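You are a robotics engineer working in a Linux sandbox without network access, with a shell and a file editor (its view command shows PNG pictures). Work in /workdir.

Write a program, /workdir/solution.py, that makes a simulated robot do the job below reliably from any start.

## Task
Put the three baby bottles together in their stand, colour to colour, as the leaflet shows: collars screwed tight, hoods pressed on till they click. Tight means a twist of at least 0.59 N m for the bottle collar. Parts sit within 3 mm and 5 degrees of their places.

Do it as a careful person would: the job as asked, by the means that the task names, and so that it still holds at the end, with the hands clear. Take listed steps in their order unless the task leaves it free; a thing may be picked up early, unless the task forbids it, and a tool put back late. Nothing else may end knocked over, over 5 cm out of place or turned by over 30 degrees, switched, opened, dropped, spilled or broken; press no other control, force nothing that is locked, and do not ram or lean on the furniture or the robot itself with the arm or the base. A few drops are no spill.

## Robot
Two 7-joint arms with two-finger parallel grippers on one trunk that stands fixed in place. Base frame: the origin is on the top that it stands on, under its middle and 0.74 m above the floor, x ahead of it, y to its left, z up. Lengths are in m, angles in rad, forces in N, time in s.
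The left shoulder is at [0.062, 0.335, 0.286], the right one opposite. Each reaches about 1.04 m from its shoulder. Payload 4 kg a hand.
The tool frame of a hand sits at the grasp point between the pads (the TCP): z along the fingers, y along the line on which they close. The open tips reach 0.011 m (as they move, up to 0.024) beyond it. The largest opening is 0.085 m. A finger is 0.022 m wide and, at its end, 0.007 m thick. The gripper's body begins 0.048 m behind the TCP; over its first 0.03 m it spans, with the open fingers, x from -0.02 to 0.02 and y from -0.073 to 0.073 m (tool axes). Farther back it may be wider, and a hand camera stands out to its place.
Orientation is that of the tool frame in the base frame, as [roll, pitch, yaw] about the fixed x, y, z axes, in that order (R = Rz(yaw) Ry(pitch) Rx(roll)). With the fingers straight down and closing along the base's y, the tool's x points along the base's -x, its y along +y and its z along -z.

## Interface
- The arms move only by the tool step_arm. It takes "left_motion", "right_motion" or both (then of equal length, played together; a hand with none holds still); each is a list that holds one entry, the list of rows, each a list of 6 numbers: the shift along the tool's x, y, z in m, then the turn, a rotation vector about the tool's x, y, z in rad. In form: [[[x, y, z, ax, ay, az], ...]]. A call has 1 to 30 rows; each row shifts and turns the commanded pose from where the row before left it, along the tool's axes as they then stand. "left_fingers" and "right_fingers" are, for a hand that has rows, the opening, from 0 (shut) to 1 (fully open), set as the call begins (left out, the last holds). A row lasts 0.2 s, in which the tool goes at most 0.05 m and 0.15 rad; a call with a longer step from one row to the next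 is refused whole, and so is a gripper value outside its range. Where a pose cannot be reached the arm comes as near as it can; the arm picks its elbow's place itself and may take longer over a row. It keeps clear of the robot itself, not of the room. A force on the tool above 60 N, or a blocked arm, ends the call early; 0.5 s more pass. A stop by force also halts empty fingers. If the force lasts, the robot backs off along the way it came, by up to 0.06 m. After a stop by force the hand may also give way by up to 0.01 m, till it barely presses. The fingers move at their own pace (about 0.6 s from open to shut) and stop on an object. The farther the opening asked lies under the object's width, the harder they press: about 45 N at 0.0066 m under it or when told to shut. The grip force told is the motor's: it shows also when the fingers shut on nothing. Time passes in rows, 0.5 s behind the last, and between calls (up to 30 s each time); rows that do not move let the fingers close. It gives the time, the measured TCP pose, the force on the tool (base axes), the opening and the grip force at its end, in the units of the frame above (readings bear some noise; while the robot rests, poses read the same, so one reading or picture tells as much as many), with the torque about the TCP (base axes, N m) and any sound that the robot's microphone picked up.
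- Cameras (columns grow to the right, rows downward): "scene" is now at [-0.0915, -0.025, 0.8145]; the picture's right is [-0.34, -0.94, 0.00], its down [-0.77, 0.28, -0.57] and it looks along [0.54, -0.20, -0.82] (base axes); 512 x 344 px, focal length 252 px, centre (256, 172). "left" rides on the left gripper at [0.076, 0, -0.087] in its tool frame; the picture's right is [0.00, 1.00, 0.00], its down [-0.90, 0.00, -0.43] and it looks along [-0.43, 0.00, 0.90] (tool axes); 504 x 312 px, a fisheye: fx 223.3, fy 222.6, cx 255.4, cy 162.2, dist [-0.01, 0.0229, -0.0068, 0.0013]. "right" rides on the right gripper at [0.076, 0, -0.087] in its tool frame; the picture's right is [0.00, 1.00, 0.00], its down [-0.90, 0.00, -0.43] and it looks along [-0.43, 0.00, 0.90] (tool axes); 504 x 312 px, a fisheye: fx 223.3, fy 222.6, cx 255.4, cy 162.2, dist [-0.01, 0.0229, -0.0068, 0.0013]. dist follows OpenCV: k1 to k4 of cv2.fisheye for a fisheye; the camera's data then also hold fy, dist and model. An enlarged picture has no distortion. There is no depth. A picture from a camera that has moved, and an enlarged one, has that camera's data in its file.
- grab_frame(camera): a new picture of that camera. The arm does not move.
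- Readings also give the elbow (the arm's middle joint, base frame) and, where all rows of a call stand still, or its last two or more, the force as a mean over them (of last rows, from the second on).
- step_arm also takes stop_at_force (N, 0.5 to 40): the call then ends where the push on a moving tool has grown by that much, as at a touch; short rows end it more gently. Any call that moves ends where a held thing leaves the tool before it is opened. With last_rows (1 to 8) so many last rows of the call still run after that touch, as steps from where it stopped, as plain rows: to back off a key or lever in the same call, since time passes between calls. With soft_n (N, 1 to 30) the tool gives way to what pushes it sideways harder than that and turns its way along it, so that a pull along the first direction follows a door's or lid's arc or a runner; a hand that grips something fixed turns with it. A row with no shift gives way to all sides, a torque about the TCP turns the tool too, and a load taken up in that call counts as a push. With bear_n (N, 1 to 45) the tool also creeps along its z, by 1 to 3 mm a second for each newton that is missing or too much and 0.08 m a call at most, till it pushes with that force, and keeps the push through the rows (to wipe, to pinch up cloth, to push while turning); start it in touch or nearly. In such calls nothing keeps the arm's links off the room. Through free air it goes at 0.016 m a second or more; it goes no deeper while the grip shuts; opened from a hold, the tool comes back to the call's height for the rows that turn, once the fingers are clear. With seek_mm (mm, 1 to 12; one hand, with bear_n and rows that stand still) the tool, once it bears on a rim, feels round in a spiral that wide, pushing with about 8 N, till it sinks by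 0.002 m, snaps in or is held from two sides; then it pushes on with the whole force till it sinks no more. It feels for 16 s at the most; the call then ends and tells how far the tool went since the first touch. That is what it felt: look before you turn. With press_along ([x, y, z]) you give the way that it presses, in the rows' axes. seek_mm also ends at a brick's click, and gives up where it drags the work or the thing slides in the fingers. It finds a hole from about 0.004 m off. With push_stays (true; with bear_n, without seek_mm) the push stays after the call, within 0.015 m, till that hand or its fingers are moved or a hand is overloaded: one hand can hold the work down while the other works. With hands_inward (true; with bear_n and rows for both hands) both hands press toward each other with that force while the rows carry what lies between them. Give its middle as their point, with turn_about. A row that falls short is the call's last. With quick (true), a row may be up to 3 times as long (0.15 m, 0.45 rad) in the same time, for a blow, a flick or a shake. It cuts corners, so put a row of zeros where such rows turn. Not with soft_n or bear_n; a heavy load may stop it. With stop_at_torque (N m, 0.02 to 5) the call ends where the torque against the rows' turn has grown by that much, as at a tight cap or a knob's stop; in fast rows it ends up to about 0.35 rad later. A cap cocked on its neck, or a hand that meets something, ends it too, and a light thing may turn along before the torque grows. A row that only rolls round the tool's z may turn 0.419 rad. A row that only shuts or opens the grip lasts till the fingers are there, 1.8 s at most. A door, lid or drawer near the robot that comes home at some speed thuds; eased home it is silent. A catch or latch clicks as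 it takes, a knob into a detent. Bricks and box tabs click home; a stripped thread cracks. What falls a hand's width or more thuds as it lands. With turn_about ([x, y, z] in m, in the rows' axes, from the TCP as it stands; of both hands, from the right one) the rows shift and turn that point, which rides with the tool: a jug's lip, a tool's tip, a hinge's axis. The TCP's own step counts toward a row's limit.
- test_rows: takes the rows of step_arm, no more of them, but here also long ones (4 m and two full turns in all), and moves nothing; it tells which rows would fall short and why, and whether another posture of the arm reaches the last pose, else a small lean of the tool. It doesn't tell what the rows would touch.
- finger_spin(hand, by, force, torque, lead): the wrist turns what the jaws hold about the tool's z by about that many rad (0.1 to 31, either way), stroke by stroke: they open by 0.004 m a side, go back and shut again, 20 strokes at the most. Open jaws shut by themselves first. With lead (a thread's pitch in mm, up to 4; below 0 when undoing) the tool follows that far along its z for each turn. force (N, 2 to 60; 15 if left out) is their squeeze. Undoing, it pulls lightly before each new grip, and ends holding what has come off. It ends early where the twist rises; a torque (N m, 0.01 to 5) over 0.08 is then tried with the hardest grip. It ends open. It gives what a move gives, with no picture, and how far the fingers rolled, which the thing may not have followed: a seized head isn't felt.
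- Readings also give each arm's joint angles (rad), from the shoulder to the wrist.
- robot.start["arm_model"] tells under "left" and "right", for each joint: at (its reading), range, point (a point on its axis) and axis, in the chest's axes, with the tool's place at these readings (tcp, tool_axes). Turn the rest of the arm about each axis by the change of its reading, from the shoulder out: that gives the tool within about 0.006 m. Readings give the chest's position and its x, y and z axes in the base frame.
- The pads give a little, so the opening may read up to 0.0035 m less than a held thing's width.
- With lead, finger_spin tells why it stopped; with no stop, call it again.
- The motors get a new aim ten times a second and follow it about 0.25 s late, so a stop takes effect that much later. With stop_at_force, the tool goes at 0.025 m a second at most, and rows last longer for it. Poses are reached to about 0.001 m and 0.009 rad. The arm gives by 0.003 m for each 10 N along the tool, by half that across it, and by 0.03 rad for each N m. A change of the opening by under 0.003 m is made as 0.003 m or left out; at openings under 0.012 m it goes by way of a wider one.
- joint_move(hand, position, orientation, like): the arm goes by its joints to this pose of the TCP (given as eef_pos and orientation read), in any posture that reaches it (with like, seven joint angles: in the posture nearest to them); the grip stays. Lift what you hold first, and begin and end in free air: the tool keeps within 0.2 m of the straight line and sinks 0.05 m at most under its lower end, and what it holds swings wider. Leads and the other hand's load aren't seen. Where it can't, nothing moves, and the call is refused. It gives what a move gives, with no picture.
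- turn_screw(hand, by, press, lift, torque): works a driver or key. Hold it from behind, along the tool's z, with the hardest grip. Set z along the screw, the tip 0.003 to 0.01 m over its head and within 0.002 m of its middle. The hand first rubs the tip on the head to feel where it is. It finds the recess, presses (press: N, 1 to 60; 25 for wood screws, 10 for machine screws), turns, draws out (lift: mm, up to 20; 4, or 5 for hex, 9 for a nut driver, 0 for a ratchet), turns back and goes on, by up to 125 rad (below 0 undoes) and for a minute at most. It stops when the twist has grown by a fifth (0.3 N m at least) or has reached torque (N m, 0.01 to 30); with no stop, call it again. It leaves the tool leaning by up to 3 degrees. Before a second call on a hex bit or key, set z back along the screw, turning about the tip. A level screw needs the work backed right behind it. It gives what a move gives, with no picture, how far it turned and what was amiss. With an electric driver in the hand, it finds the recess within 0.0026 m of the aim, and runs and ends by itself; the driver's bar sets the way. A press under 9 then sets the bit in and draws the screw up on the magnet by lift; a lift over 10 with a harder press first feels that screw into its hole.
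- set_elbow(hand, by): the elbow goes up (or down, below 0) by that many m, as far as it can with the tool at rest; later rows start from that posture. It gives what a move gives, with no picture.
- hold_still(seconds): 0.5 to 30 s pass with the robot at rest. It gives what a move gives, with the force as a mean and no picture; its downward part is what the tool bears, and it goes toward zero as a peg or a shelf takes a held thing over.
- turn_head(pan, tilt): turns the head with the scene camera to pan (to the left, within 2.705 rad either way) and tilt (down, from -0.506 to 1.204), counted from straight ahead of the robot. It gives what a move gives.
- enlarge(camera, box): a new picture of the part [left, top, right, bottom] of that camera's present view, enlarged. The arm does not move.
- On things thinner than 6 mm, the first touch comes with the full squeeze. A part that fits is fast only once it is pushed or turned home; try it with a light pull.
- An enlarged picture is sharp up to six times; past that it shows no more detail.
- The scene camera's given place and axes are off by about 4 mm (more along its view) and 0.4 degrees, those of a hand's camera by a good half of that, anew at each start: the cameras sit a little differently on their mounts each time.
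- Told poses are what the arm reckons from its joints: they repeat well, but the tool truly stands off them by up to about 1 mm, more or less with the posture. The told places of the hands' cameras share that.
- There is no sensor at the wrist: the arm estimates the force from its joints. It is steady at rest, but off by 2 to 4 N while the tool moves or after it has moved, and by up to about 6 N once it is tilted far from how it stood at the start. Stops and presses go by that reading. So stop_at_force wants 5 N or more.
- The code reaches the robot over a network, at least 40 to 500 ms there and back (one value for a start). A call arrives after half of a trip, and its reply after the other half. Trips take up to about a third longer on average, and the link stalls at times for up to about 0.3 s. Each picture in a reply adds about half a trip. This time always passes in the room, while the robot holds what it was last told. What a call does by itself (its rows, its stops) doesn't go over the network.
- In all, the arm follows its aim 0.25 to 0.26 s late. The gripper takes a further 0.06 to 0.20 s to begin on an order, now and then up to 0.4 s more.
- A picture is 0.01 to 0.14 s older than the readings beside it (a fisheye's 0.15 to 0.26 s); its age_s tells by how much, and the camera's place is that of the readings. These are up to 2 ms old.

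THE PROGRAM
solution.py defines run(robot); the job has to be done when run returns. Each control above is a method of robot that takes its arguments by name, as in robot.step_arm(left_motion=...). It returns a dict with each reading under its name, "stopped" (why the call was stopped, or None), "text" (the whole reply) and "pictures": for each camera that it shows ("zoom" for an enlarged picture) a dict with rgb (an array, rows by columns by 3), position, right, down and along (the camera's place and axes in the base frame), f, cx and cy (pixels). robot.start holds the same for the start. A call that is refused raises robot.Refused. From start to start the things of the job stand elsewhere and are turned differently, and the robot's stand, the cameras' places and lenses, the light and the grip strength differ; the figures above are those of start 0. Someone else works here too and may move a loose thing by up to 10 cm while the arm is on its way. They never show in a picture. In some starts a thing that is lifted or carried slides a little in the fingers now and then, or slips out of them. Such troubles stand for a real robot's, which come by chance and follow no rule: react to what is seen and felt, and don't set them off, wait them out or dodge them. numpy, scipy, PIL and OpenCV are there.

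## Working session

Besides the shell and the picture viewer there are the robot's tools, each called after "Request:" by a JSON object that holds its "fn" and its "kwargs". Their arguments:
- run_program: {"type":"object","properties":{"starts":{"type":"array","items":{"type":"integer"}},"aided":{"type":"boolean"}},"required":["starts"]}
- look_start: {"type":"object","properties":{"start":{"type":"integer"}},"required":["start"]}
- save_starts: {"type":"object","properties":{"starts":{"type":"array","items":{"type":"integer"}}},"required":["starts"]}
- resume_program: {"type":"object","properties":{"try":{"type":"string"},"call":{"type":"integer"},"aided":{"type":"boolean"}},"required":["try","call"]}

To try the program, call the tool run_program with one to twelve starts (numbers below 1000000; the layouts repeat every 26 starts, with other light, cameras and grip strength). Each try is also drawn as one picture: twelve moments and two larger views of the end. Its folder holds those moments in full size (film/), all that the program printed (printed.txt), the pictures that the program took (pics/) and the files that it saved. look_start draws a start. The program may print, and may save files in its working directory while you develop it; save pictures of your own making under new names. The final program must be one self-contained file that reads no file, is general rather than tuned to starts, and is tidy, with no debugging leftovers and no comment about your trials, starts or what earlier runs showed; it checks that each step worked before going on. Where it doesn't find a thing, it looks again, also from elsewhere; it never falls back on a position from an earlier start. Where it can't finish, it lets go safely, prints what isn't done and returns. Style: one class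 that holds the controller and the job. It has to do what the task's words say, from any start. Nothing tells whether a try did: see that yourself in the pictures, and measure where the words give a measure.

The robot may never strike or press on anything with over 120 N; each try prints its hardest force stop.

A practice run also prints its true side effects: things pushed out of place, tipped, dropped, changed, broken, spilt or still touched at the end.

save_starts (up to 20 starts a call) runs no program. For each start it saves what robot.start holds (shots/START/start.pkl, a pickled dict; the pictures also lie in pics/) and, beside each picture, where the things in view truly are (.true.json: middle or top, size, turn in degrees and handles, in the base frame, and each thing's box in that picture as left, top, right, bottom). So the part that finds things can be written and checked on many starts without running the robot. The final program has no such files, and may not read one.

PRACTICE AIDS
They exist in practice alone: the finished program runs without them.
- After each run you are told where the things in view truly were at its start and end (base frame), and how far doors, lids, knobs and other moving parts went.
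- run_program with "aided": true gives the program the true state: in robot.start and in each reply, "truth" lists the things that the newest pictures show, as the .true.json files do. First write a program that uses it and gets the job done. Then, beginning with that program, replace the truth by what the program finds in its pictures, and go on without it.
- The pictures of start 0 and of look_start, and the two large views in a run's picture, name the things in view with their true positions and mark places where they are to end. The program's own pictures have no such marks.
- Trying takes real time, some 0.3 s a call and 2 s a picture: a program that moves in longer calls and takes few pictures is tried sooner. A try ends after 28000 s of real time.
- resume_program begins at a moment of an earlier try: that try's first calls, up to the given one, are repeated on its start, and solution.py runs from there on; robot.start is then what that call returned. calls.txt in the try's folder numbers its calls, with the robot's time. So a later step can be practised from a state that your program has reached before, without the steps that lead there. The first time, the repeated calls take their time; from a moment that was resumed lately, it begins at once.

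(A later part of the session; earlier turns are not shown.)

Request:
{"fn": "run_program", "kwargs": {"starts": [544,545,546,547,548,549,550,551,552,553,554,555]}}

```text
start 544: the program ran to its end; ended at 879 s after 483 calls; force stops 0; side effects: none; picture: runs/048_start544/film.png
truly, at the start (base frame, m): bottle stand middle [0.224, -0.157, 0.017], turned -69.0 degrees; baby bottle middle [0.184, -0.332, 0.055], turned 0.0 degrees; bottle teat middle [0.006, -0.094, 0.021], turned -17.0 degrees; baby bottle middle [0.251, -0.384, 0.055], turned -178.0 degrees; bottle teat middle [-0.025, -0.271, 0.021], turned 31.0 degrees; baby bottle middle [0.117, -0.428, 0.055], turned 45.0 degrees; bottle teat middle [0.077, -0.244, 0.021], turned 21.0 degrees; bottle collar middle [0.213, 0.118, 0.009], turned -16.0 degrees; bottle hood middle [0.053, 0.086, 0.022], turned 9.0 degrees; bottle collar middle [0.26, 0.045, 0.009], turned -110.0 degrees; bottle hood middle [0.16, 0.031, 0.022], turned -144.0 degrees; bottle collar middle [-0.009, 0.181, 0.009], turned -162.0 degrees; bottle hood middle [0.352, 0.117, 0.022], turned 80.0 degrees; bottle leaflet middle [0.449, -0.207, 0.133], turned -99.0 degrees; mirror pane middle [0.31, -0.688, 0.093], turned 0.0 degrees; slotted block middle [0.31, -0.69, 0.015], turned 0.0 degrees
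truly, at the end (base frame, m): bottle stand middle [0.224, -0.155, 0.017], turned -68.0 degrees; baby bottle middle [0.193, -0.079, 0.061], turned 173.0 degrees; bottle teat middle [0.192, -0.079, 0.129], turned -6.0 degrees; baby bottle middle [0.225, -0.155, 0.061], turned -137.0 degrees; bottle teat middle [0.225, -0.156, 0.129], turned -82.0 degrees; baby bottle middle [0.256, -0.232, 0.061], turned -13.0 degrees; bottle teat middle [0.255, -0.232, 0.129], turned -68.0 degrees; bottle collar middle [0.193, -0.079, 0.111], turned 99.0 degrees; bottle hood middle [0.193, -0.079, 0.136], turned -27.0 degrees; bottle collar middle [0.225, -0.155, 0.111], turned 22.0 degrees; bottle hood middle [0.225, -0.155, 0.136], turned -158.0 degrees; bottle collar middle [0.256, -0.232, 0.111], turned -28.0 degrees; bottle hood middle [0.256, -0.232, 0.136], turned 98.0 degrees
All three bottles are put together.

start 545: the program ran to its end; ended at 949 s after 497 calls; force stops 0; side effects: none; picture: runs/048_start545/film.png
truly, at the start (base frame, m): bottle stand middle [0.464, -0.167, 0.017], turned 14.0 degrees; baby bottle middle [0.687, -0.031, 0.055], turned 113.0 degrees; bottle teat middle [0.603, -0.321, 0.021], turned -41.0 degrees; baby bottle middle [0.584, -0.047, 0.055], turned 14.0 degrees; bottle teat middle [0.687, -0.286, 0.021], turned 170.0 degrees; baby bottle middle [0.654, -0.168, 0.055], turned 20.0 degrees; bottle teat middle [0.784, -0.115, 0.021], turned 74.0 degrees; bottle collar middle [0.244, -0.322, 0.009], turned -131.0 degrees; bottle hood middle [0.265, -0.238, 0.022], turned 1.0 degrees; bottle collar middle [0.437, -0.051, 0.009], turned -14.0 degrees; bottle hood middle [0.156, -0.177, 0.022], turned -47.0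 degrees; bottle collar middle [0.239, -0.113, 0.009], turned -9.0 degrees; bottle hood middle [0.248, 0.049, 0.022], turned -100.0 degrees; bottle leaflet middle [0.525, 0.165, 0.133], turned -1.0 degrees
truly, at the end (base frame, m): bottle stand middle [0.461, -0.168, 0.017], turned 14.0 degrees; baby bottle middle [0.382, -0.188, 0.061], turned 96.0 degrees; bottle teat middle [0.461, -0.168, 0.129], turned -42.0 degrees; baby bottle middle [0.461, -0.168, 0.061], turned -13.0 degrees; bottle teat middle [0.382, -0.188, 0.129], turned 174.0 degrees; baby bottle middle [0.541, -0.148, 0.061], turned -51.0 degrees; bottle collar middle [0.382, -0.188, 0.111], turned 72.0 degrees; bottle hood middle [0.382, -0.188, 0.136], turned 13.0 degrees; bottle collar middle [0.461, -0.168, 0.111], turned 114.0 degrees; bottle hood middle [0.461, -0.168, 0.136], turned -10.0 degrees; bottle collar middle [0.541, -0.148, 0.111], turned 53.0 degrees; bottle hood middle [0.541, -0.148, 0.136], turned -88.0 degrees
All three bottles are put together.

start 546: the program ran to its end; ended at 853 s after 461 calls; force stops 0; side effects: none; picture: runs/048_start546/film.png
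truly, at the start (base frame, m): bottle stand middle [0.62, -0.128, 0.017], turned -2.0 degrees; baby bottle middle [0.888, -0.185, 0.055], turned -145.0 degrees; bottle teat middle [0.691, -0.246, 0.021], turned -16.0 degrees; baby bottle middle [0.582, -0.246, 0.055], turned -159.0 degrees; bottle teat middle [0.667, -0.022, 0.021], turned -94.0 degrees; baby bottle middle [0.799, -0.141, 0.055], turned 64.0 degrees; bottle teat middle [0.766, -0.296, 0.021], turned 157.0 degrees; bottle collar middle [0.263, -0.255, 0.009], turned -45.0 degrees; bottle hood middle [0.436, -0.151, 0.022], turned 85.0 degrees; bottle collar middle [0.441, -0.068, 0.009], turned 20.0 degrees; bottle hood middle [0.246, -0.114, 0.022], turned -140.0 degrees; bottle collar middle [0.341, 0.058, 0.009], turned -179.0 degrees; bottle hood middle [0.362, -0.206, 0.022], turned 56.0 degrees; bottle leaflet middle [0.665, 0.14, 0.133], turned 6.0 degrees
truly, at the end (base frame, m): bottle stand middle [0.622, -0.129, 0.017], turned -2.0 degrees; baby bottle middle [0.54, -0.126, 0.061], turned 179.0 degrees; bottle teat middle [0.54, -0.125, 0.129], turned -14.0 degrees; baby bottle middle [0.623, -0.13, 0.061], turned -143.0 degrees; bottle teat middle [0.623, -0.129, 0.129], turned -107.0 degrees; baby bottle middle [0.705, -0.133, 0.061], turned 58.0 degrees; bottle teat middle [0.705, -0.133, 0.129], turned 162.0 degrees; bottle collar middle [0.54, -0.126, 0.111], turned 133.0 degrees; bottle hood middle [0.54, -0.126, 0.136], turned 76.0 degrees; bottle collar middle [0.623, -0.13, 0.111], turned 93.0 degrees; bottle hood middle [0.623, -0.13, 0.136], turned -159.0 degrees; bottle collar middle [0.705, -0.133, 0.111], turned -85.0 degrees; bottle hood middle [0.705, -0.133, 0.136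], turned 48.0 degrees
All three bottles are put together.

start 547: the program ran to its end; ended at 944 s after 527 calls; force stops 0; side effects: none; picture: runs/048_start547/film.png
truly, at the start (base frame, m): bottle stand middle [0.218, -0.056, 0.017], turned -88.0 degrees; baby bottle middle [0.231, -0.388, 0.055], turned 173.0 degrees; bottle teat middle [0.31, -0.159, 0.021], turned 179.0 degrees; baby bottle middle [0.202, -0.263, 0.055], turned -56.0 degrees; bottle teat middle [0.121, -0.208, 0.021], turned -8.0 degrees; baby bottle middle [0.327, -0.255, 0.055], turned -92.0 degrees; bottle teat middle [0.023, -0.243, 0.021], turned -95.0 degrees; bottle collar middle [0.031, 0.178, 0.009], turned -41.0 degrees; bottle hood middle [0.117, 0.047, 0.022], turned 77.0 degrees; bottle collar middle [0.265, 0.227, 0.009], turned 92.0 degrees; bottle hood middle [0.383, 0.15, 0.022], turned -91.0 degrees; bottle collar middle [0.216, 0.157, 0.009], turned -106.0 degrees; bottle hood middle [0.138, 0.164, 0.022], turned 130.0 degrees; bottle leaflet middle [0.477, -0.186, 0.133], turned -93.0 degrees; mirror pane middle [0.36, -0.638, 0.093], turned 0.0 degrees; slotted block middle [0.36, -0.64, 0.015], turned 0.0 degrees
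truly, at the end (base frame, m): bottle stand middle [0.219, -0.056, 0.017], turned -88.0 degrees; baby bottle middle [0.216, 0.027, 0.061], turned 25.0 degrees; bottle teat middle [0.216, 0.026, 0.129], turned 148.0 degrees; baby bottle middle [0.219, -0.056, 0.061], turned -100.0 degrees; bottle teat middle [0.219, -0.056, 0.129], turned -135.0 degrees; baby bottle middle [0.222, -0.139, 0.061], turned -152.0 degrees; bottle collar middle [0.216, 0.027, 0.111], turned -29.0 degrees; bottle hood middle [0.216, 0.027, 0.136], turned 97.0 degrees; bottle collar middle [0.219, -0.056, 0.111], turned -162.0 degrees; bottle hood middle [0.219, -0.056, 0.136], turned -89.0 degrees; bottle collar middle [0.222, -0.139, 0.111], turned 34.0 degrees; bottle hood middle [0.222, -0.139, 0.136], turned 111.0 degrees
Beginning the step anew: a move was stopped: stopped in row 4 (left hand): the held thing left the tool; the commanded pose is now the measured one.
All three bottles are put together.

start 548: the program ran to its end; ended at 848 s after 446 calls; force stops 0; side effects: none; picture: runs/048_start548/film.png
truly, at the start (base frame, m): bottle stand middle [0.429, 0.206, 0.017], turned 54.0 degrees; baby bottle middle [0.481, 0.431, 0.055], turned 161.0 degrees; bottle teat middle [0.535, 0.352, 0.021], turned -149.0 degrees; baby bottle middle [0.372, 0.338, 0.055], turned -101.0 degrees; bottle teat middle [0.603, 0.414, 0.021], turned 78.0 degrees; baby bottle middle [0.739, 0.298, 0.055], turned 108.0 degrees; bottle teat middle [0.675, 0.181, 0.021], turned -148.0 degrees; bottle collar middle [0.279, -0.083, 0.009], turned 74.0 degrees; bottle hood middle [0.231, 0.034, 0.022], turned 135.0 degrees; bottle collar middle [0.217, 0.127, 0.009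], turned 49.0 degrees; bottle hood middle [0.082, 0.107, 0.022], turned 71.0 degrees; bottle collar middle [0.155, 0.192, 0.009], turned -85.0 degrees; bottle hood middle [0.404, -0.018, 0.022], turned 142.0 degrees; bottle leaflet middle [0.292, 0.506, 0.133], turned 38.0 degrees
truly, at the end (base frame, m): bottle stand middle [0.425, 0.204, 0.017], turned 56.0 degrees; baby bottle middle [0.379, 0.136, 0.061], turned 92.0 degrees; bottle teat middle [0.471, 0.272, 0.129], turned 160.0 degrees; baby bottle middle [0.426, 0.205, 0.061], turned -118.0 degrees; bottle teat middle [0.426, 0.205, 0.129], turned 15.0 degrees; baby bottle middle [0.472, 0.272, 0.061], turned 103.0 degrees; bottle teat middle [0.379, 0.136, 0.129], turned 167.0 degrees; bottle collar middle [0.379, 0.136, 0.111], turned -86.0 degrees; bottle hood middle [0.379, 0.136, 0.136], turned 163.0 degrees; bottle collar middle [0.426, 0.205, 0.111], turned -116.0 degrees; bottle hood middle [0.426, 0.205, 0.136], turned 39.0 degrees; bottle collar middle [0.472, 0.272, 0.111], turned 121.0 degrees; bottle hood middle [0.472, 0.272, 0.136], turned 180.0 degrees
All three bottles are put together.

start 549: the program ran to its end; ended at 954 s after 480 calls; force stops 0; side effects: none; picture: runs/048_start549/film.png
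truly, at the start (base frame, m): bottle stand middle [0.238, -0.18, 0.017], turned -90.0 degrees; baby bottle middle [0.151, -0.218, 0.055], turned 177.0 degrees; bottle teat middle [0.125, -0.042, 0.021], turned 133.0 degrees; baby bottle middle [0.332, -0.358, 0.055], turned -172.0 degrees; bottle teat middle [0.194, -0.016, 0.021], turned 153.0 degrees; baby bottle middle [0.021, -0.227, 0.055], turned -72.0 degrees; bottle teat middle [0.06, -0.095, 0.021], turned -130.0 degrees; bottle collar middle [0.232, 0.306, 0.009], turned 167.0 degrees; bottle hood middle [0.154, 0.064, 0.022], turned -105.0 degrees; bottle collar middle [0.464, 0.245, 0.009], turned -47.0 degrees; bottle hood middle [0.31, 0.102, 0.022], turned 131.0 degrees; bottle collar middle [0.032, 0.175, 0.009], turned -16.0 degrees; bottle hood middle [0.266, 0.206, 0.022], turned 31.0 degrees; bottle leaflet middle [0.492, -0.141, 0.133], turned -93.0 degrees; mirror pane middle [0.36, -0.588, 0.093], turned 0.0 degrees; slotted block middle [0.36, -0.59, 0.015], turned 0.0 degrees
truly, at the end (base frame, m): bottle stand middle [0.239, -0.184, 0.017], turned -90.0 degrees; baby bottle middle [0.24, -0.102, 0.061], turned 102.0 degrees; bottle teat middle [0.239, -0.101, 0.129], turned 111.0 degrees; baby bottle middle [0.239, -0.184, 0.061], turned 174.0 degrees; bottle teat middle [0.239, -0.184, 0.129], turned 117.0 degrees; baby bottle middle [0.238, -0.266, 0.061], turned 137.0 degrees; bottle collar middle [0.24, -0.102, 0.111], turned -65.0 degrees; bottle hood middle [0.24, -0.102, 0.136], turned -102.0 degrees; bottle collar middle [0.239, -0.184, 0.111], turned 52.0 degrees; bottle hood middle [0.239, -0.184, 0.136], turned 102.0 degrees; bottle collar middle [0.238, -0.266, 0.111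], turned -137.0 degrees; bottle hood middle [0.238, -0.266, 0.136], turned -13.0 degrees
All three bottles are put together.

start 550: the program ran to its end; ended at 931 s after 514 calls; force stops 0; side effects: none; picture: runs/048_start550/film.png
truly, at the start (base frame, m): bottle stand middle [0.581, -0.093, 0.017], turned 17.0 degrees; baby bottle middle [0.631, -0.302, 0.055], turned 90.0 degrees; bottle teat middle [0.371, -0.233, 0.021], turned 73.0 degrees; baby bottle middle [0.852, -0.078, 0.055], turned -92.0 degrees; bottle teat middle [0.557, -0.209, 0.021], turned -49.0 degrees; baby bottle middle [0.78, -0.068, 0.055], turned 99.0 degrees; bottle teat middle [0.767, -0.273, 0.021], turned 151.0 degrees; bottle collar middle [0.337, 0.02, 0.009], turned 59.0 degrees; bottle hood middle [0.411, -0.332, 0.022], turned -161.0 degrees; bottle collar middle [0.398, -0.149, 0.009], turned -80.0 degrees; bottle hood middle [0.435, -0.247, 0.022], turned 171.0 degrees; bottle collar middle [0.521, -0.293, 0.009], turned -26.0 degrees; bottle hood middle [0.313, -0.304, 0.022], turned 145.0 degrees; bottle leaflet middle [0.647, 0.159, 0.133], turned 3.0 degrees
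truly, at the end (base frame, m): bottle stand middle [0.577, -0.092, 0.017], turned 20.0 degrees; baby bottle middle [0.5, -0.119, 0.061], turned 98.0 degrees; bottle teat middle [0.499, -0.12, 0.129], turned 73.0 degrees; baby bottle middle [0.577, -0.092, 0.061], turned -156.0 degrees; bottle teat middle [0.654, -0.065, 0.129], turned -8.0 degrees; baby bottle middle [0.655, -0.064, 0.061], turned 56.0 degrees; bottle collar middle [0.5, -0.119, 0.111], turned 172.0 degrees; bottle hood middle [0.5, -0.119, 0.136], turned -133.0 degrees; bottle collar middle [0.577, -0.092, 0.111], turned -4.0 degrees; bottle hood middle [0.577, -0.092, 0.136], turned 176.0 degrees; bottle collar middle [0.655, -0.064, 0.111], turned 116.0 degrees; bottle hood middle [0.655, -0.064, 0.136], turned -74.0 degrees
Beginning the step anew: the fingers missed the teat.
All three bottles are put together.

start 551: the program ran to its end; ended at 752 s after 448 calls; force stops 0; side effects: none; picture: runs/048_start551/film.png
truly, at the start (base frame, m): bottle stand middle [0.299, 0.583, 0.017], turned 75.0 degrees; baby bottle middle [0.346, 0.855, 0.055], turned -1.0 degrees; bottle teat middle [0.328, 0.783, 0.021], turned -173.0 degrees; baby bottle middle [0.478, 0.55, 0.055], turned 173.0 degrees; bottle teat middle [0.508, 0.635, 0.021], turned -101.0 degrees; baby bottle middle [0.259, 0.793, 0.055], turned 157.0 degrees; bottle teat middle [0.412, 0.65, 0.021], turned -134.0 degrees; bottle collar middle [0.193, 0.36, 0.009], turned 52.0 degrees; bottle hood middle [0.334, 0.324, 0.022], turned -63.0 degrees; bottle collar middle [0.484, 0.244, 0.009], turned 3.0 degrees; bottle hood middle [0.23, 0.248, 0.022], turned -43.0 degrees; bottle collar middle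 [0.477, 0.411, 0.009], turned 30.0 degrees; bottle hood middle [0.556, 0.351, 0.022], turned -8.0 degrees
truly, at the end (base frame, m): bottle stand middle [0.299, 0.582, 0.017], turned 76.0 degrees; baby bottle middle [0.28, 0.501, 0.061], turned -41.0 degrees; bottle teat middle [0.28, 0.501, 0.129], turned 147.0 degrees; baby bottle middle [0.299, 0.582, 0.061], turned 156.0 degrees; bottle teat middle [0.3, 0.581, 0.129], turned -124.0 degrees; baby bottle middle [0.319, 0.662, 0.061], turned 131.0 degrees; bottle teat middle [0.319, 0.661, 0.129], turned -124.0 degrees; bottle collar middle [0.28, 0.501, 0.111], turned -120.0 degrees; bottle hood middle [0.28, 0.501, 0.136], turned -24.0 degrees; bottle collar middle [0.299, 0.582, 0.111], turned -166.0 degrees; bottle hood middle [0.299, 0.582, 0.136], turned 38.0 degrees; bottle collar middle [0.319, 0.662, 0.111], turned -134.0 degrees; bottle hood middle [0.319, 0.662, 0.136], turned 43.0 degrees
All three bottles are put together.

start 552: the program ran to its end; ended at 807 s after 438 calls; force stops 0; side effects: none; picture: runs/048_start552/film.png
truly, at the start (base frame, m): bottle stand middle [0.215, -0.04, 0.017], turned -90.0 degrees; baby bottle middle [0.186, -0.333, 0.055], turned 175.0 degrees; bottle teat middle [0.136, -0.061, 0.021], turned -21.0 degrees; baby bottle middle [0.32, -0.055, 0.055], turned -161.0 degrees; bottle teat middle [0.072, -0.082, 0.021], turned 30.0 degrees; baby bottle middle [0.263, -0.262, 0.055], turned -65.0 degrees; bottle teat middle [0.052, -0.179, 0.021], turned -15.0 degrees; bottle collar middle [0.023, 0.193, 0.009], turned 179.0 degrees; bottle hood middle [0.206, 0.18, 0.022], turned -75.0 degrees; bottle collar middle [0.308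, 0.22, 0.009], turned -21.0 degrees; bottle hood middle [0.148, 0.254, 0.022], turned 156.0 degrees; bottle collar middle [0.301, 0.312, 0.009], turned -74.0 degrees; bottle hood middle [0.115, 0.118, 0.022], turned -69.0 degrees; bottle leaflet middle [0.475, 0.025, 0.133], turned -87.0 degrees
truly, at the end (base frame, m): bottle stand middle [0.216, -0.044, 0.017], turned -90.0 degrees; baby bottle middle [0.215, 0.039, 0.061], turned 49.0 degrees; bottle teat middle [0.217, -0.127, 0.129], turned 107.0 degrees; baby bottle middle [0.216, -0.043, 0.061], turned 171.0 degrees; bottle teat middle [0.215, 0.039, 0.129], turned 56.0 degrees; baby bottle middle [0.216, -0.126, 0.061], turned -62.0 degrees; bottle collar middle [0.215, 0.039, 0.111], turned -158.0 degrees; bottle hood middle [0.215, 0.039, 0.136], turned -82.0 degrees; bottle collar middle [0.216, -0.043, 0.111], turned 104.0 degrees; bottle hood middle [0.216, -0.043, 0.136], turned -150.0 degrees; bottle collar middle [0.216, -0.126, 0.111], turned 75.0 degrees; bottle hood middle [0.216, -0.126, 0.136], turned -105.0 degrees
All three bottles are put together.

start 553: the program ran to its end; ended at 935 s after 620 calls; force stops 0; side effects: none; picture: runs/048_start553/film.png
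truly, at the start (base frame, m): bottle stand middle [0.185, 0.34, 0.017], turned 90.0 degrees; baby bottle middle [0.079, 0.459, 0.055], turned 63.0 degrees; bottle teat middle [0.282, 0.4, 0.021], turned 109.0 degrees; baby bottle middle [0.178, 0.525, 0.055], turned -71.0 degrees; bottle teat middle [0.319, 0.493, 0.021], turned 60.0 degrees; baby bottle middle [0.175, 0.652, 0.055], turned 8.0 degrees; bottle teat middle [0.248, 0.529, 0.021], turned 23.0 degrees; bottle collar middle [0.373, 0.299, 0.009], turned 65.0 degrees; bottle hood middle [0.003, 0.126, 0.022], turned 108.0 degrees; bottle collar middle [0.105, 0.203, 0.009], turned 93.0 degrees; bottle hood middle [0.291, 0.194, 0.022], turned -151.0 degrees; bottle collar middle [0.332, 0.009, 0.009], turned -40.0 degrees; bottle hood middle [0.145, 0.049, 0.022], turned -12.0 degrees
truly, at the end (base frame, m): bottle stand middle [0.185, 0.34, 0.017], turned 90.0 degrees; baby bottle middle [0.185, 0.257, 0.061], turned -48.0 degrees; bottle teat middle [0.282, 0.4, 0.021], turned 109.0 degrees; baby bottle middle [1.808, 0.596, -0.715], turned 179.0 degrees; bottle teat middle [0.319, 0.493, 0.021], turned 60.0 degrees; baby bottle middle [0.186, 0.422, 0.061], turned 12.0 degrees; bottle teat middle [0.248, 0.529, 0.021], turned 23.0 degrees; bottle collar middle [0.373, 0.299, 0.009], turned 65.0 degrees; bottle hood middle [0.003, 0.126, 0.022], turned 108.0 degrees; bottle collar middle [0.105, 0.203, 0.009], turned 93.0 degrees; bottle hood middle [0.291, 0.194, 0.022], turned -151.0 degrees; bottle collar middle [0.332, 0.009, 0.009], turned -40.0 degrees; bottle hood middle [0.145, 0.049, 0.022], turned -12.0 degrees
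Beginning the step anew: the blue bottle is not where it had been seen.
Beginning the step anew: the blue bottle is not where it had been seen.
Beginning the step anew: the blue bottle is not where it had been seen.
Beginning the step anew: the blue bottle is not where it had been seen.
Beginning the step anew: the bottle is not in the blue place.
Beginning the step anew: the blue bottle is not where it had been seen.
Beginning the step anew: the bottle is not in the blue place.
Beginning the step anew: the bottle is not in the blue place.
Beginning the step anew: the bottle is not in the blue place.
Not done: the blue bottle is not in the stand; the pink bottle has no teat; the blue bottle has no teat; the green bottle has no teat; the pink bottle has no collar; the blue bottle has no collar; the green bottle has no collar; the pink bottle has no hood; the blue bottle has no hood; the green bottle has no hood.

start 554: the program ran to its end; ended at 960 s after 490 calls; force stops 0; side effects: none; picture: runs/048_start554/film.png
truly, at the start (base frame, m): bottle stand middle [0.544, -0.131, 0.017], turned -180.0 degrees; baby bottle middle [0.754, -0.026, 0.055], turned 44.0 degrees; bottle teat middle [0.28, -0.138, 0.021], turned -137.0 degrees; baby bottle middle [0.757, -0.188, 0.055], turned 26.0 degrees; bottle teat middle [0.664, -0.234, 0.021], turned -78.0 degrees; baby bottle middle [0.473, -0.244, 0.055], turned -42.0 degrees; bottle teat middle [0.608, -0.02, 0.021], turned 81.0 degrees; bottle collar middle [0.186, -0.22, 0.009], turned -47.0 degrees; bottle hood middle [0.264, -0.225, 0.022], turned 168.0 degrees; bottle collar middle [0.192, -0.135, 0.009], turned -129.0 degrees; bottle hood middle [0.115, -0.115, 0.022], turned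 9.0 degrees; bottle collar middle [0.499, -0.031, 0.009], turned 115.0 degrees; bottle hood middle [0.251, 0.086, 0.022], turned -86.0 degrees; bottle leaflet middle [0.517, 0.161, 0.133], turned -4.0 degrees
truly, at the end (base frame, m): bottle stand middle [0.542, -0.131, 0.017], turned -178.0 degrees; baby bottle middle [0.625, -0.129, 0.061], turned 13.0 degrees; bottle teat middle [0.624, -0.129, 0.129], turned 177.0 degrees; baby bottle middle [0.543, -0.131, 0.061], turned 5.0 degrees; bottle teat middle [0.461, -0.134, 0.129], turned -90.0 degrees; baby bottle middle [0.461, -0.134, 0.061], turned -40.0 degrees; bottle teat middle [0.542, -0.131, 0.129], turned 32.0 degrees; bottle collar middle [0.625, -0.129, 0.111], turned 103.0 degrees; bottle hood middle [0.625, -0.129, 0.136], turned -152.0 degrees; bottle collar middle [0.543, -0.131, 0.111], turned 17.0 degrees; bottle hood middle [0.543, -0.131, 0.136], turned 17.0 degrees; bottle collar middle [0.461, -0.134, 0.111], turned -161.0 degrees; bottle hood middle [0.461, -0.134, 0.136], turned -132.0 degrees
Beginning the step anew: the fingers missed the hood.
All three bottles are put together.

start 555: the program ran to its end; ended at 1000 s after 564 calls; force stops 0; side effects: none; picture: runs/048_start555/film.png
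truly, at the start (base frame, m): bottle stand middle [0.212, -0.055, 0.017], turned -87.0 degrees; baby bottle middle [0.308, -0.324, 0.055], turned -140.0 degrees; bottle teat middle [0.057, -0.199, 0.021], turned 129.0 degrees; baby bottle middle [0.201, -0.265, 0.055], turned -177.0 degrees; bottle teat middle [0.203, 0.142, 0.021], turned 13.0 degrees; baby bottle middle [0.314, -0.138, 0.055], turned 179.0 degrees; bottle teat middle [0.052, 0.119, 0.021], turned 144.0 degrees; bottle collar middle [0.121, 0.076, 0.009], turned -104.0 degrees; bottle hood middle [0.292, 0.136, 0.022], turned 54.0 degrees; bottle collar middle [0.383, 0.192, 0.009], turned 119.0 degrees; bottle hood middle [0.156, 0.295, 0.022], turned 58.0 degrees; bottle collar middle [0.328, 0.053, 0.009], turned 135.0 degrees; bottle hood middle [0.132, 0.185, 0.022], turned 92.0 degrees; bottle leaflet middle [0.506, -0.095, 0.133], turned -86.0 degrees
truly, at the end (base frame, m): bottle stand middle [0.211, -0.065, 0.017], turned -85.0 degrees; baby bottle middle [0.204, 0.017, 0.061], turned -136.0 degrees; baby bottle middle [0.211, -0.064, 0.061], turned 156.0 degrees; bottle teat middle [0.218, -0.147, 0.129], turned -83.0 degrees; baby bottle middle [0.218, -0.147, 0.061], turned 157.0 degrees; bottle collar middle [0.204, 0.017, 0.111], turned 103.0 degrees; bottle hood middle [0.204, 0.017, 0.136], turned 67.0 degrees; bottle collar middle [0.211, -0.064, 0.111], turned -63.0 degrees; bottle hood middle [0.211, -0.064, 0.136], turned 158.0 degrees; bottle collar middle [0.218, -0.147, 0.111], turned -164.0 degrees; bottle hood middle [0.218, -0.147, 0.136], turned 104.0 degrees
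Beginning the step anew: the pink hood is not where it had been seen.
All three bottles are put together.
```

View /workdir/runs/048_start553/film.png

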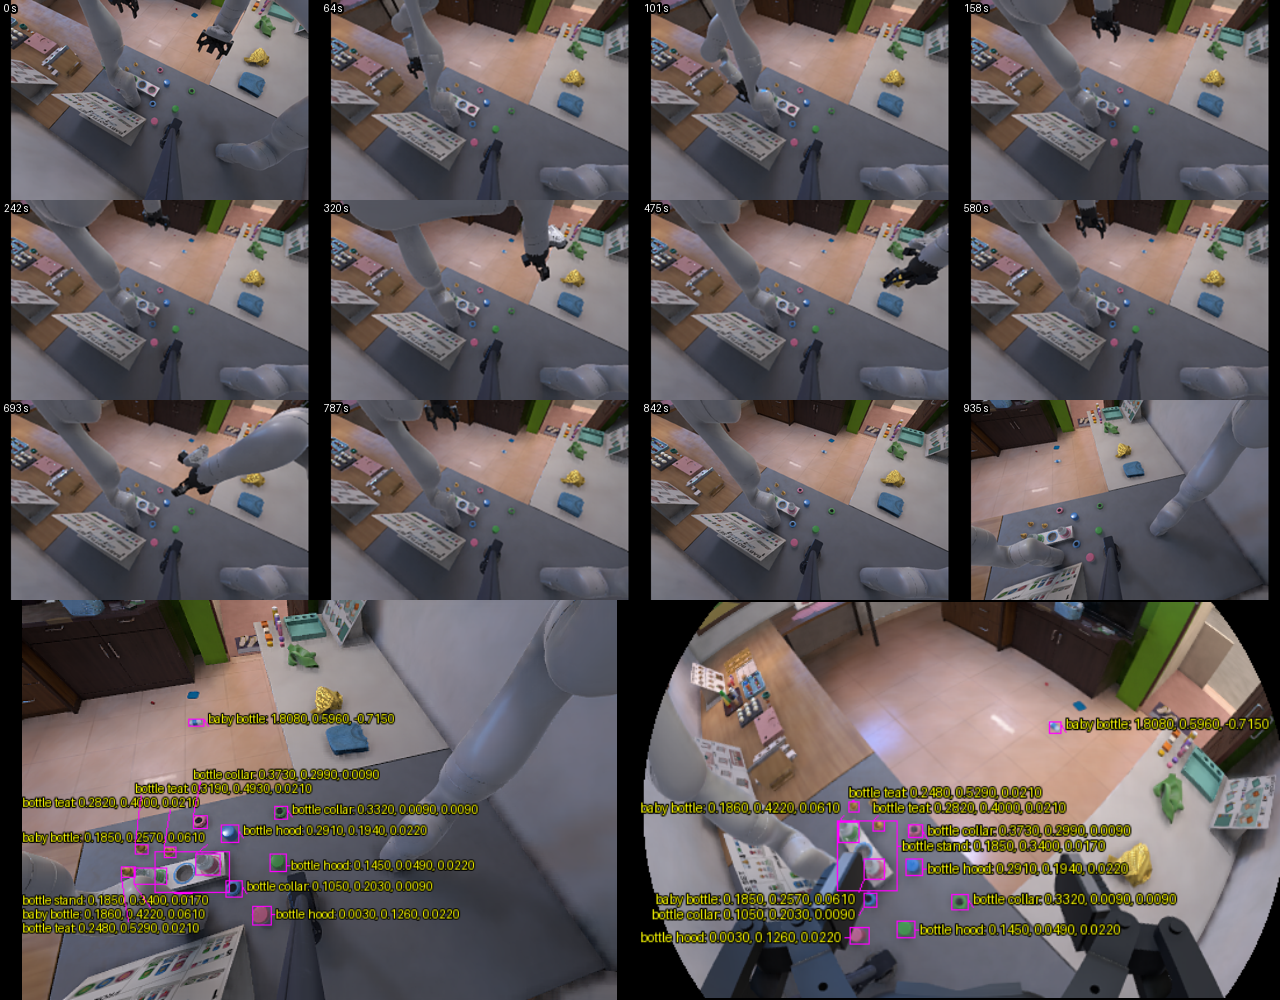

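```bash
cd /workdir; cmp job.py solution.py && echo same; head -90 runs/048_start553/calls.txt | awk '{printf "%s:%s%s ",$1,int($2),substr($4,1,1)}'; echo; ls runs/048_start553/film | tr '\n' ' '; ls runs/048_start553/pics | grep png | head -50 | tr '\n' ' '
```

```text
same
1:1s 2:2s 3:10j 4:13j 5:21j 6:24j 7:25t 8:25g 9:25e 10:26e 11:26e 12:26e 13:26e 14:26e 15:26e 16:26e 17:27e 18:34j 19:36s 20:36e 21:36e 22:37e 23:37e 24:44s 25:44e 26:46s 27:46e 28:50s 29:50e 30:52s 31:52e 32:57s 33:57e 34:59s 35:59e 36:64s 37:65s 38:65e 39:67s 40:70s 41:72s 42:73s 43:76s 44:76e 45:78s 46:80s 47:82s 48:83s 49:84s 50:86s 51:86e 52:89s 53:89e 54:90s 55:94s 56:95s 57:96s 58:97s 59:99s 60:100s 61:104s 62:104e 63:106s 64:108s 65:109s 66:112s 67:113s 68:114s 69:115s 70:115e 71:123s 72:123e 73:124s 74:129s 75:132j 76:133t 77:133g 78:134e 79:134e 80:134e 81:134e 82:134e 83:134e 84:134e 85:135e 86:135e 87:140j 88:142s 89:142e 90:144e 
00_0s.png 01_64s.png 02_101s.png 03_158s.png 04_242s.png 05_320s.png 06_475s.png 07_580s.png 08_693s.png 09_787s.png 10_842s.png 11_935s.png 000_left.png 000_right.png 000_scene.png 010_scene.png 011_zoom.png 012_zoom.png 013_zoom.png 014_zoom.png 015_zoom.png 016_zoom.png 017_zoom.png 018_zoom.png 019_zoom.png 023_zoom.png 024_zoom.png 025_zoom.png 026_zoom.png 029_zoom.png 031_zoom.png 034_zoom.png 036_zoom.png 039_zoom.png 041_zoom.png 045_zoom.png 053_zoom.png 061_zoom.png 064_zoom.png 075_zoom.png 085_zoom.png 088_zoom.png 094_scene.png 095_zoom.png 096_zoom.png 097_zoom.png 098_zoom.png 099_zoom.png 100_zoom.png 101_zoom.png 102_zoom.png 103_zoom.png 107_zoom.png 108_zoom.png 109_zoom.png 110_zoom.png 112_zoom.png 113_zoom.png 115_zoom.png 116_zoom.png 118_zoom.png 119_zoom.png 
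```

```bash
cd /workdir; ls runs/048_start553 runs/048_start553/film; ls runs/048_start553/pics | head -150; cat runs/048_start553/printed.txt; cmp job.py solution.py && echo same
```

```text
runs/048_start553:
calls.txt
film
film.png
pics
printed.txt
solution.py

runs/048_start553/film:
00_0s.png
01_64s.png
02_101s.png
03_158s.png
04_242s.png
05_320s.png
06_475s.png
07_580s.png
08_693s.png
09_787s.png
10_842s.png
11_935s.png
000_left.json
000_left.png
000_right.json
000_right.png
000_scene.json
000_scene.png
010_scene.json
010_scene.png
011_zoom.json
011_zoom.png
012_zoom.json
012_zoom.png
013_zoom.json
013_zoom.png
014_zoom.json
014_zoom.png
015_zoom.json
015_zoom.png
016_zoom.json
016_zoom.png
017_zoom.json
017_zoom.png
018_zoom.json
018_zoom.png
019_zoom.json
019_zoom.png
023_zoom.json
023_zoom.png
024_zoom.json
024_zoom.png
025_zoom.json
025_zoom.png
026_zoom.json
026_zoom.png
029_zoom.json
029_zoom.png
031_zoom.json
031_zoom.png
034_zoom.json
034_zoom.png
036_zoom.json
036_zoom.png
039_zoom.json
039_zoom.png
041_zoom.json
041_zoom.png
045_zoom.json
045_zoom.png
053_zoom.json
053_zoom.png
061_zoom.json
061_zoom.png
064_zoom.json
064_zoom.png
075_zoom.json
075_zoom.png
085_zoom.json
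085_zoom.png
088_zoom.json
088_zoom.png
094_scene.json
094_scene.png
095_zoom.json
095_zoom.png
096_zoom.json
096_zoom.png
097_zoom.json
097_zoom.png
098_zoom.json
098_zoom.png
099_zoom.json
099_zoom.png
100_zoom.json
100_zoom.png
101_zoom.json
101_zoom.png
102_zoom.json
102_zoom.png
103_zoom.json
103_zoom.png
107_zoom.json
107_zoom.png
108_zoom.json
108_zoom.png
109_zoom.json
109_zoom.png
110_zoom.json
110_zoom.png
112_zoom.json
112_zoom.png
113_zoom.json
113_zoom.png
115_zoom.json
115_zoom.png
116_zoom.json
116_zoom.png
118_zoom.json
118_zoom.png
119_zoom.json
119_zoom.png
120_zoom.json
120_zoom.png
122_zoom.json
122_zoom.png
124_zoom.json
124_zoom.png
139_zoom.json
139_zoom.png
145_scene.json
145_scene.png
146_zoom.json
146_zoom.png
147_zoom.json
147_zoom.png
148_zoom.json
148_zoom.png
149_zoom.json
149_zoom.png
150_zoom.json
150_zoom.png
151_zoom.json
151_zoom.png
152_zoom.json
152_zoom.png
153_zoom.json
153_zoom.png
154_zoom.json
154_zoom.png
158_zoom.json
158_zoom.png
159_zoom.json
159_zoom.png
160_zoom.json
160_zoom.png
161_zoom.json
161_zoom.png
163_zoom.json
163_zoom.png
164_zoom.json
164_zoom.png
165_zoom.json
165_zoom.png
167_zoom.json
167_zoom.png
169_zoom.json
169_zoom.png
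170_zoom.json
170_zoom.png
171_zoom.json
171_zoom.png
Beginning the step anew: the blue bottle is not where it had been seen.
Beginning the step anew: the blue bottle is not where it had been seen.
Beginning the step anew: the blue bottle is not where it had been seen.
Beginning the step anew: the blue bottle is not where it had been seen.
Beginning the step anew: the bottle is not in the blue place.
Beginning the step anew: the blue bottle is not where it had been seen.
Beginning the step anew: the bottle is not in the blue place.
Beginning the step anew: the bottle is not in the blue place.
Beginning the step anew: the bottle is not in the blue place.
Not done: the blue bottle is not in the stand; the pink bottle has no teat; the blue bottle has no teat; the green bottle has no teat; the pink bottle has no collar; the blue bottle has no collar; the green bottle has no collar; the pink bottle has no hood; the blue bottle has no hood; the green bottle has no hood.
same
```

```bash
cd /workdir; sed -n 1,110p runs/048_start553/calls.txt | cut -c1-220
```

```text
1 1.2 s step_arm
2 2.4 s step_arm
3 10.4 s joint_move
4 13.8 s joint_move
5 21.1 s joint_move
6 24.5 s joint_move
7 25.7 s turn_head
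8 25.8 s grab_frame
9 25.9 s enlarge
10 26.1 s enlarge
11 26.2 s enlarge
12 26.3 s enlarge
13 26.5 s enlarge
14 26.6 s enlarge
15 26.8 s enlarge
16 26.9 s enlarge
17 27.1 s enlarge
18 34.2 s joint_move
19 36.2 s step_arm
20 36.3 s enlarge
21 36.7 s enlarge
22 37.2 s enlarge
23 37.6 s enlarge
24 44.3 s step_arm
25 44.4 s enlarge
26 46.0 s step_arm
27 46.1 s enlarge
28 50.8 s step_arm
29 50.9 s enlarge
30 52.5 s step_arm
31 52.6 s enlarge
32 57.2 s step_arm
33 57.3 s enlarge
34 59.0 s step_arm
35 59.0 s enlarge
36 64.3 s step_arm
37 65.5 s step_arm
38 65.6 s enlarge
39 67.0 s step_arm
40 70.7 s step_arm
41 72.4 s step_arm
42 73.8 s step_arm
43 76.2 s step_arm
44 76.3 s enlarge
45 78.4 s step_arm
46 80.1 s step_arm
47 82.5 s step_arm
48 83.5 s step_arm
49 84.9 s step_arm
50 86.1 s step_arm
51 86.2 s enlarge
52 89.0 s step_arm
53 89.1 s enlarge
54 90.5 s step_arm
55 94.2 s step_arm
56 95.3 s step_arm
57 96.5 s step_arm
58 97.7 s step_arm
59 99.1 s step_arm
60 100.5 s step_arm
61 104.6 s step_arm
62 104.7 s enlarge
63 106.8 s step_arm
64 108.4 s step_arm
65 109.6 s step_arm
66 112.0 s step_arm
67 113.0 s step_arm
68 114.4 s step_arm
69 115.7 s step_arm
70 115.8 s enlarge
71 123.2 s step_arm
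72 123.2 s enlarge
73 124.8 s step_arm
74 129.5 s step_arm
75 132.7 s joint_move
76 133.8 s turn_head
77 133.9 s grab_frame
78 134.1 s enlarge
79 134.2 s enlarge
80 134.4 s enlarge
81 134.5 s enlarge
82 134.7 s enlarge
83 134.8 s enlarge
84 134.9 s enlarge
85 135.1 s enlarge
86 135.3 s enlarge
87 140.0 s joint_move
88 142.7 s step_arm
89 142.8 s enlarge
90 144.0 s enlarge
91 145.9 s enlarge
92 146.9 s enlarge
93 149.9 s step_arm
94 150.0 s enlarge
95 150.5 s enlarge
96 151.3 s enlarge
97 151.5 s enlarge
98 154.4 s step_arm
99 154.5 s enlarge
100 156.2 s enlarge
101 158.4 s enlarge
102 159.7 s enlarge
103 166.0 s step_arm
104 166.1 s enlarge
105 167.9 s step_arm
106 171.1 s step_arm
107 172.3 s step_arm
108 173.5 s step_arm
109 175.4 s step_arm
110 176.8 s step_arm
```

View /workdir/runs/048_start553/film/02_101s.png

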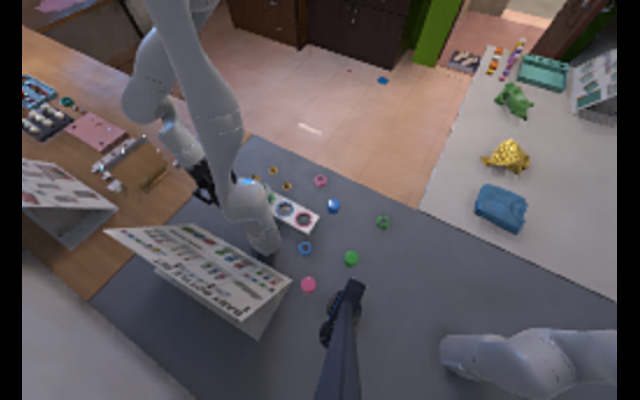

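```bash
cd /workdir; python - <<'E'
from PIL import Image, ImageDraw
import glob
names=['010_scene','039_zoom','041_zoom','045_zoom','053_zoom','061_zoom','064_zoom','075_zoom','085_zoom','088_zoom','094_scene','107_zoom']
W=480;H=360
im=Image.new('RGB',(W*4,H*3))
for i,n in enumerate(names):
    a=Image.open(f'runs/048_start553/pics/{n}.png').convert('RGB'); a.thumbnail((W,H))
    im.paste(a,((i%4)*W,(i//4)*H)); ImageDraw.Draw(im).text(((i%4)*W+4,(i//4)*H+4),n,fill=(255,255,0))
im.save('dev/m553.png')
E
```

```text
(no output)
```

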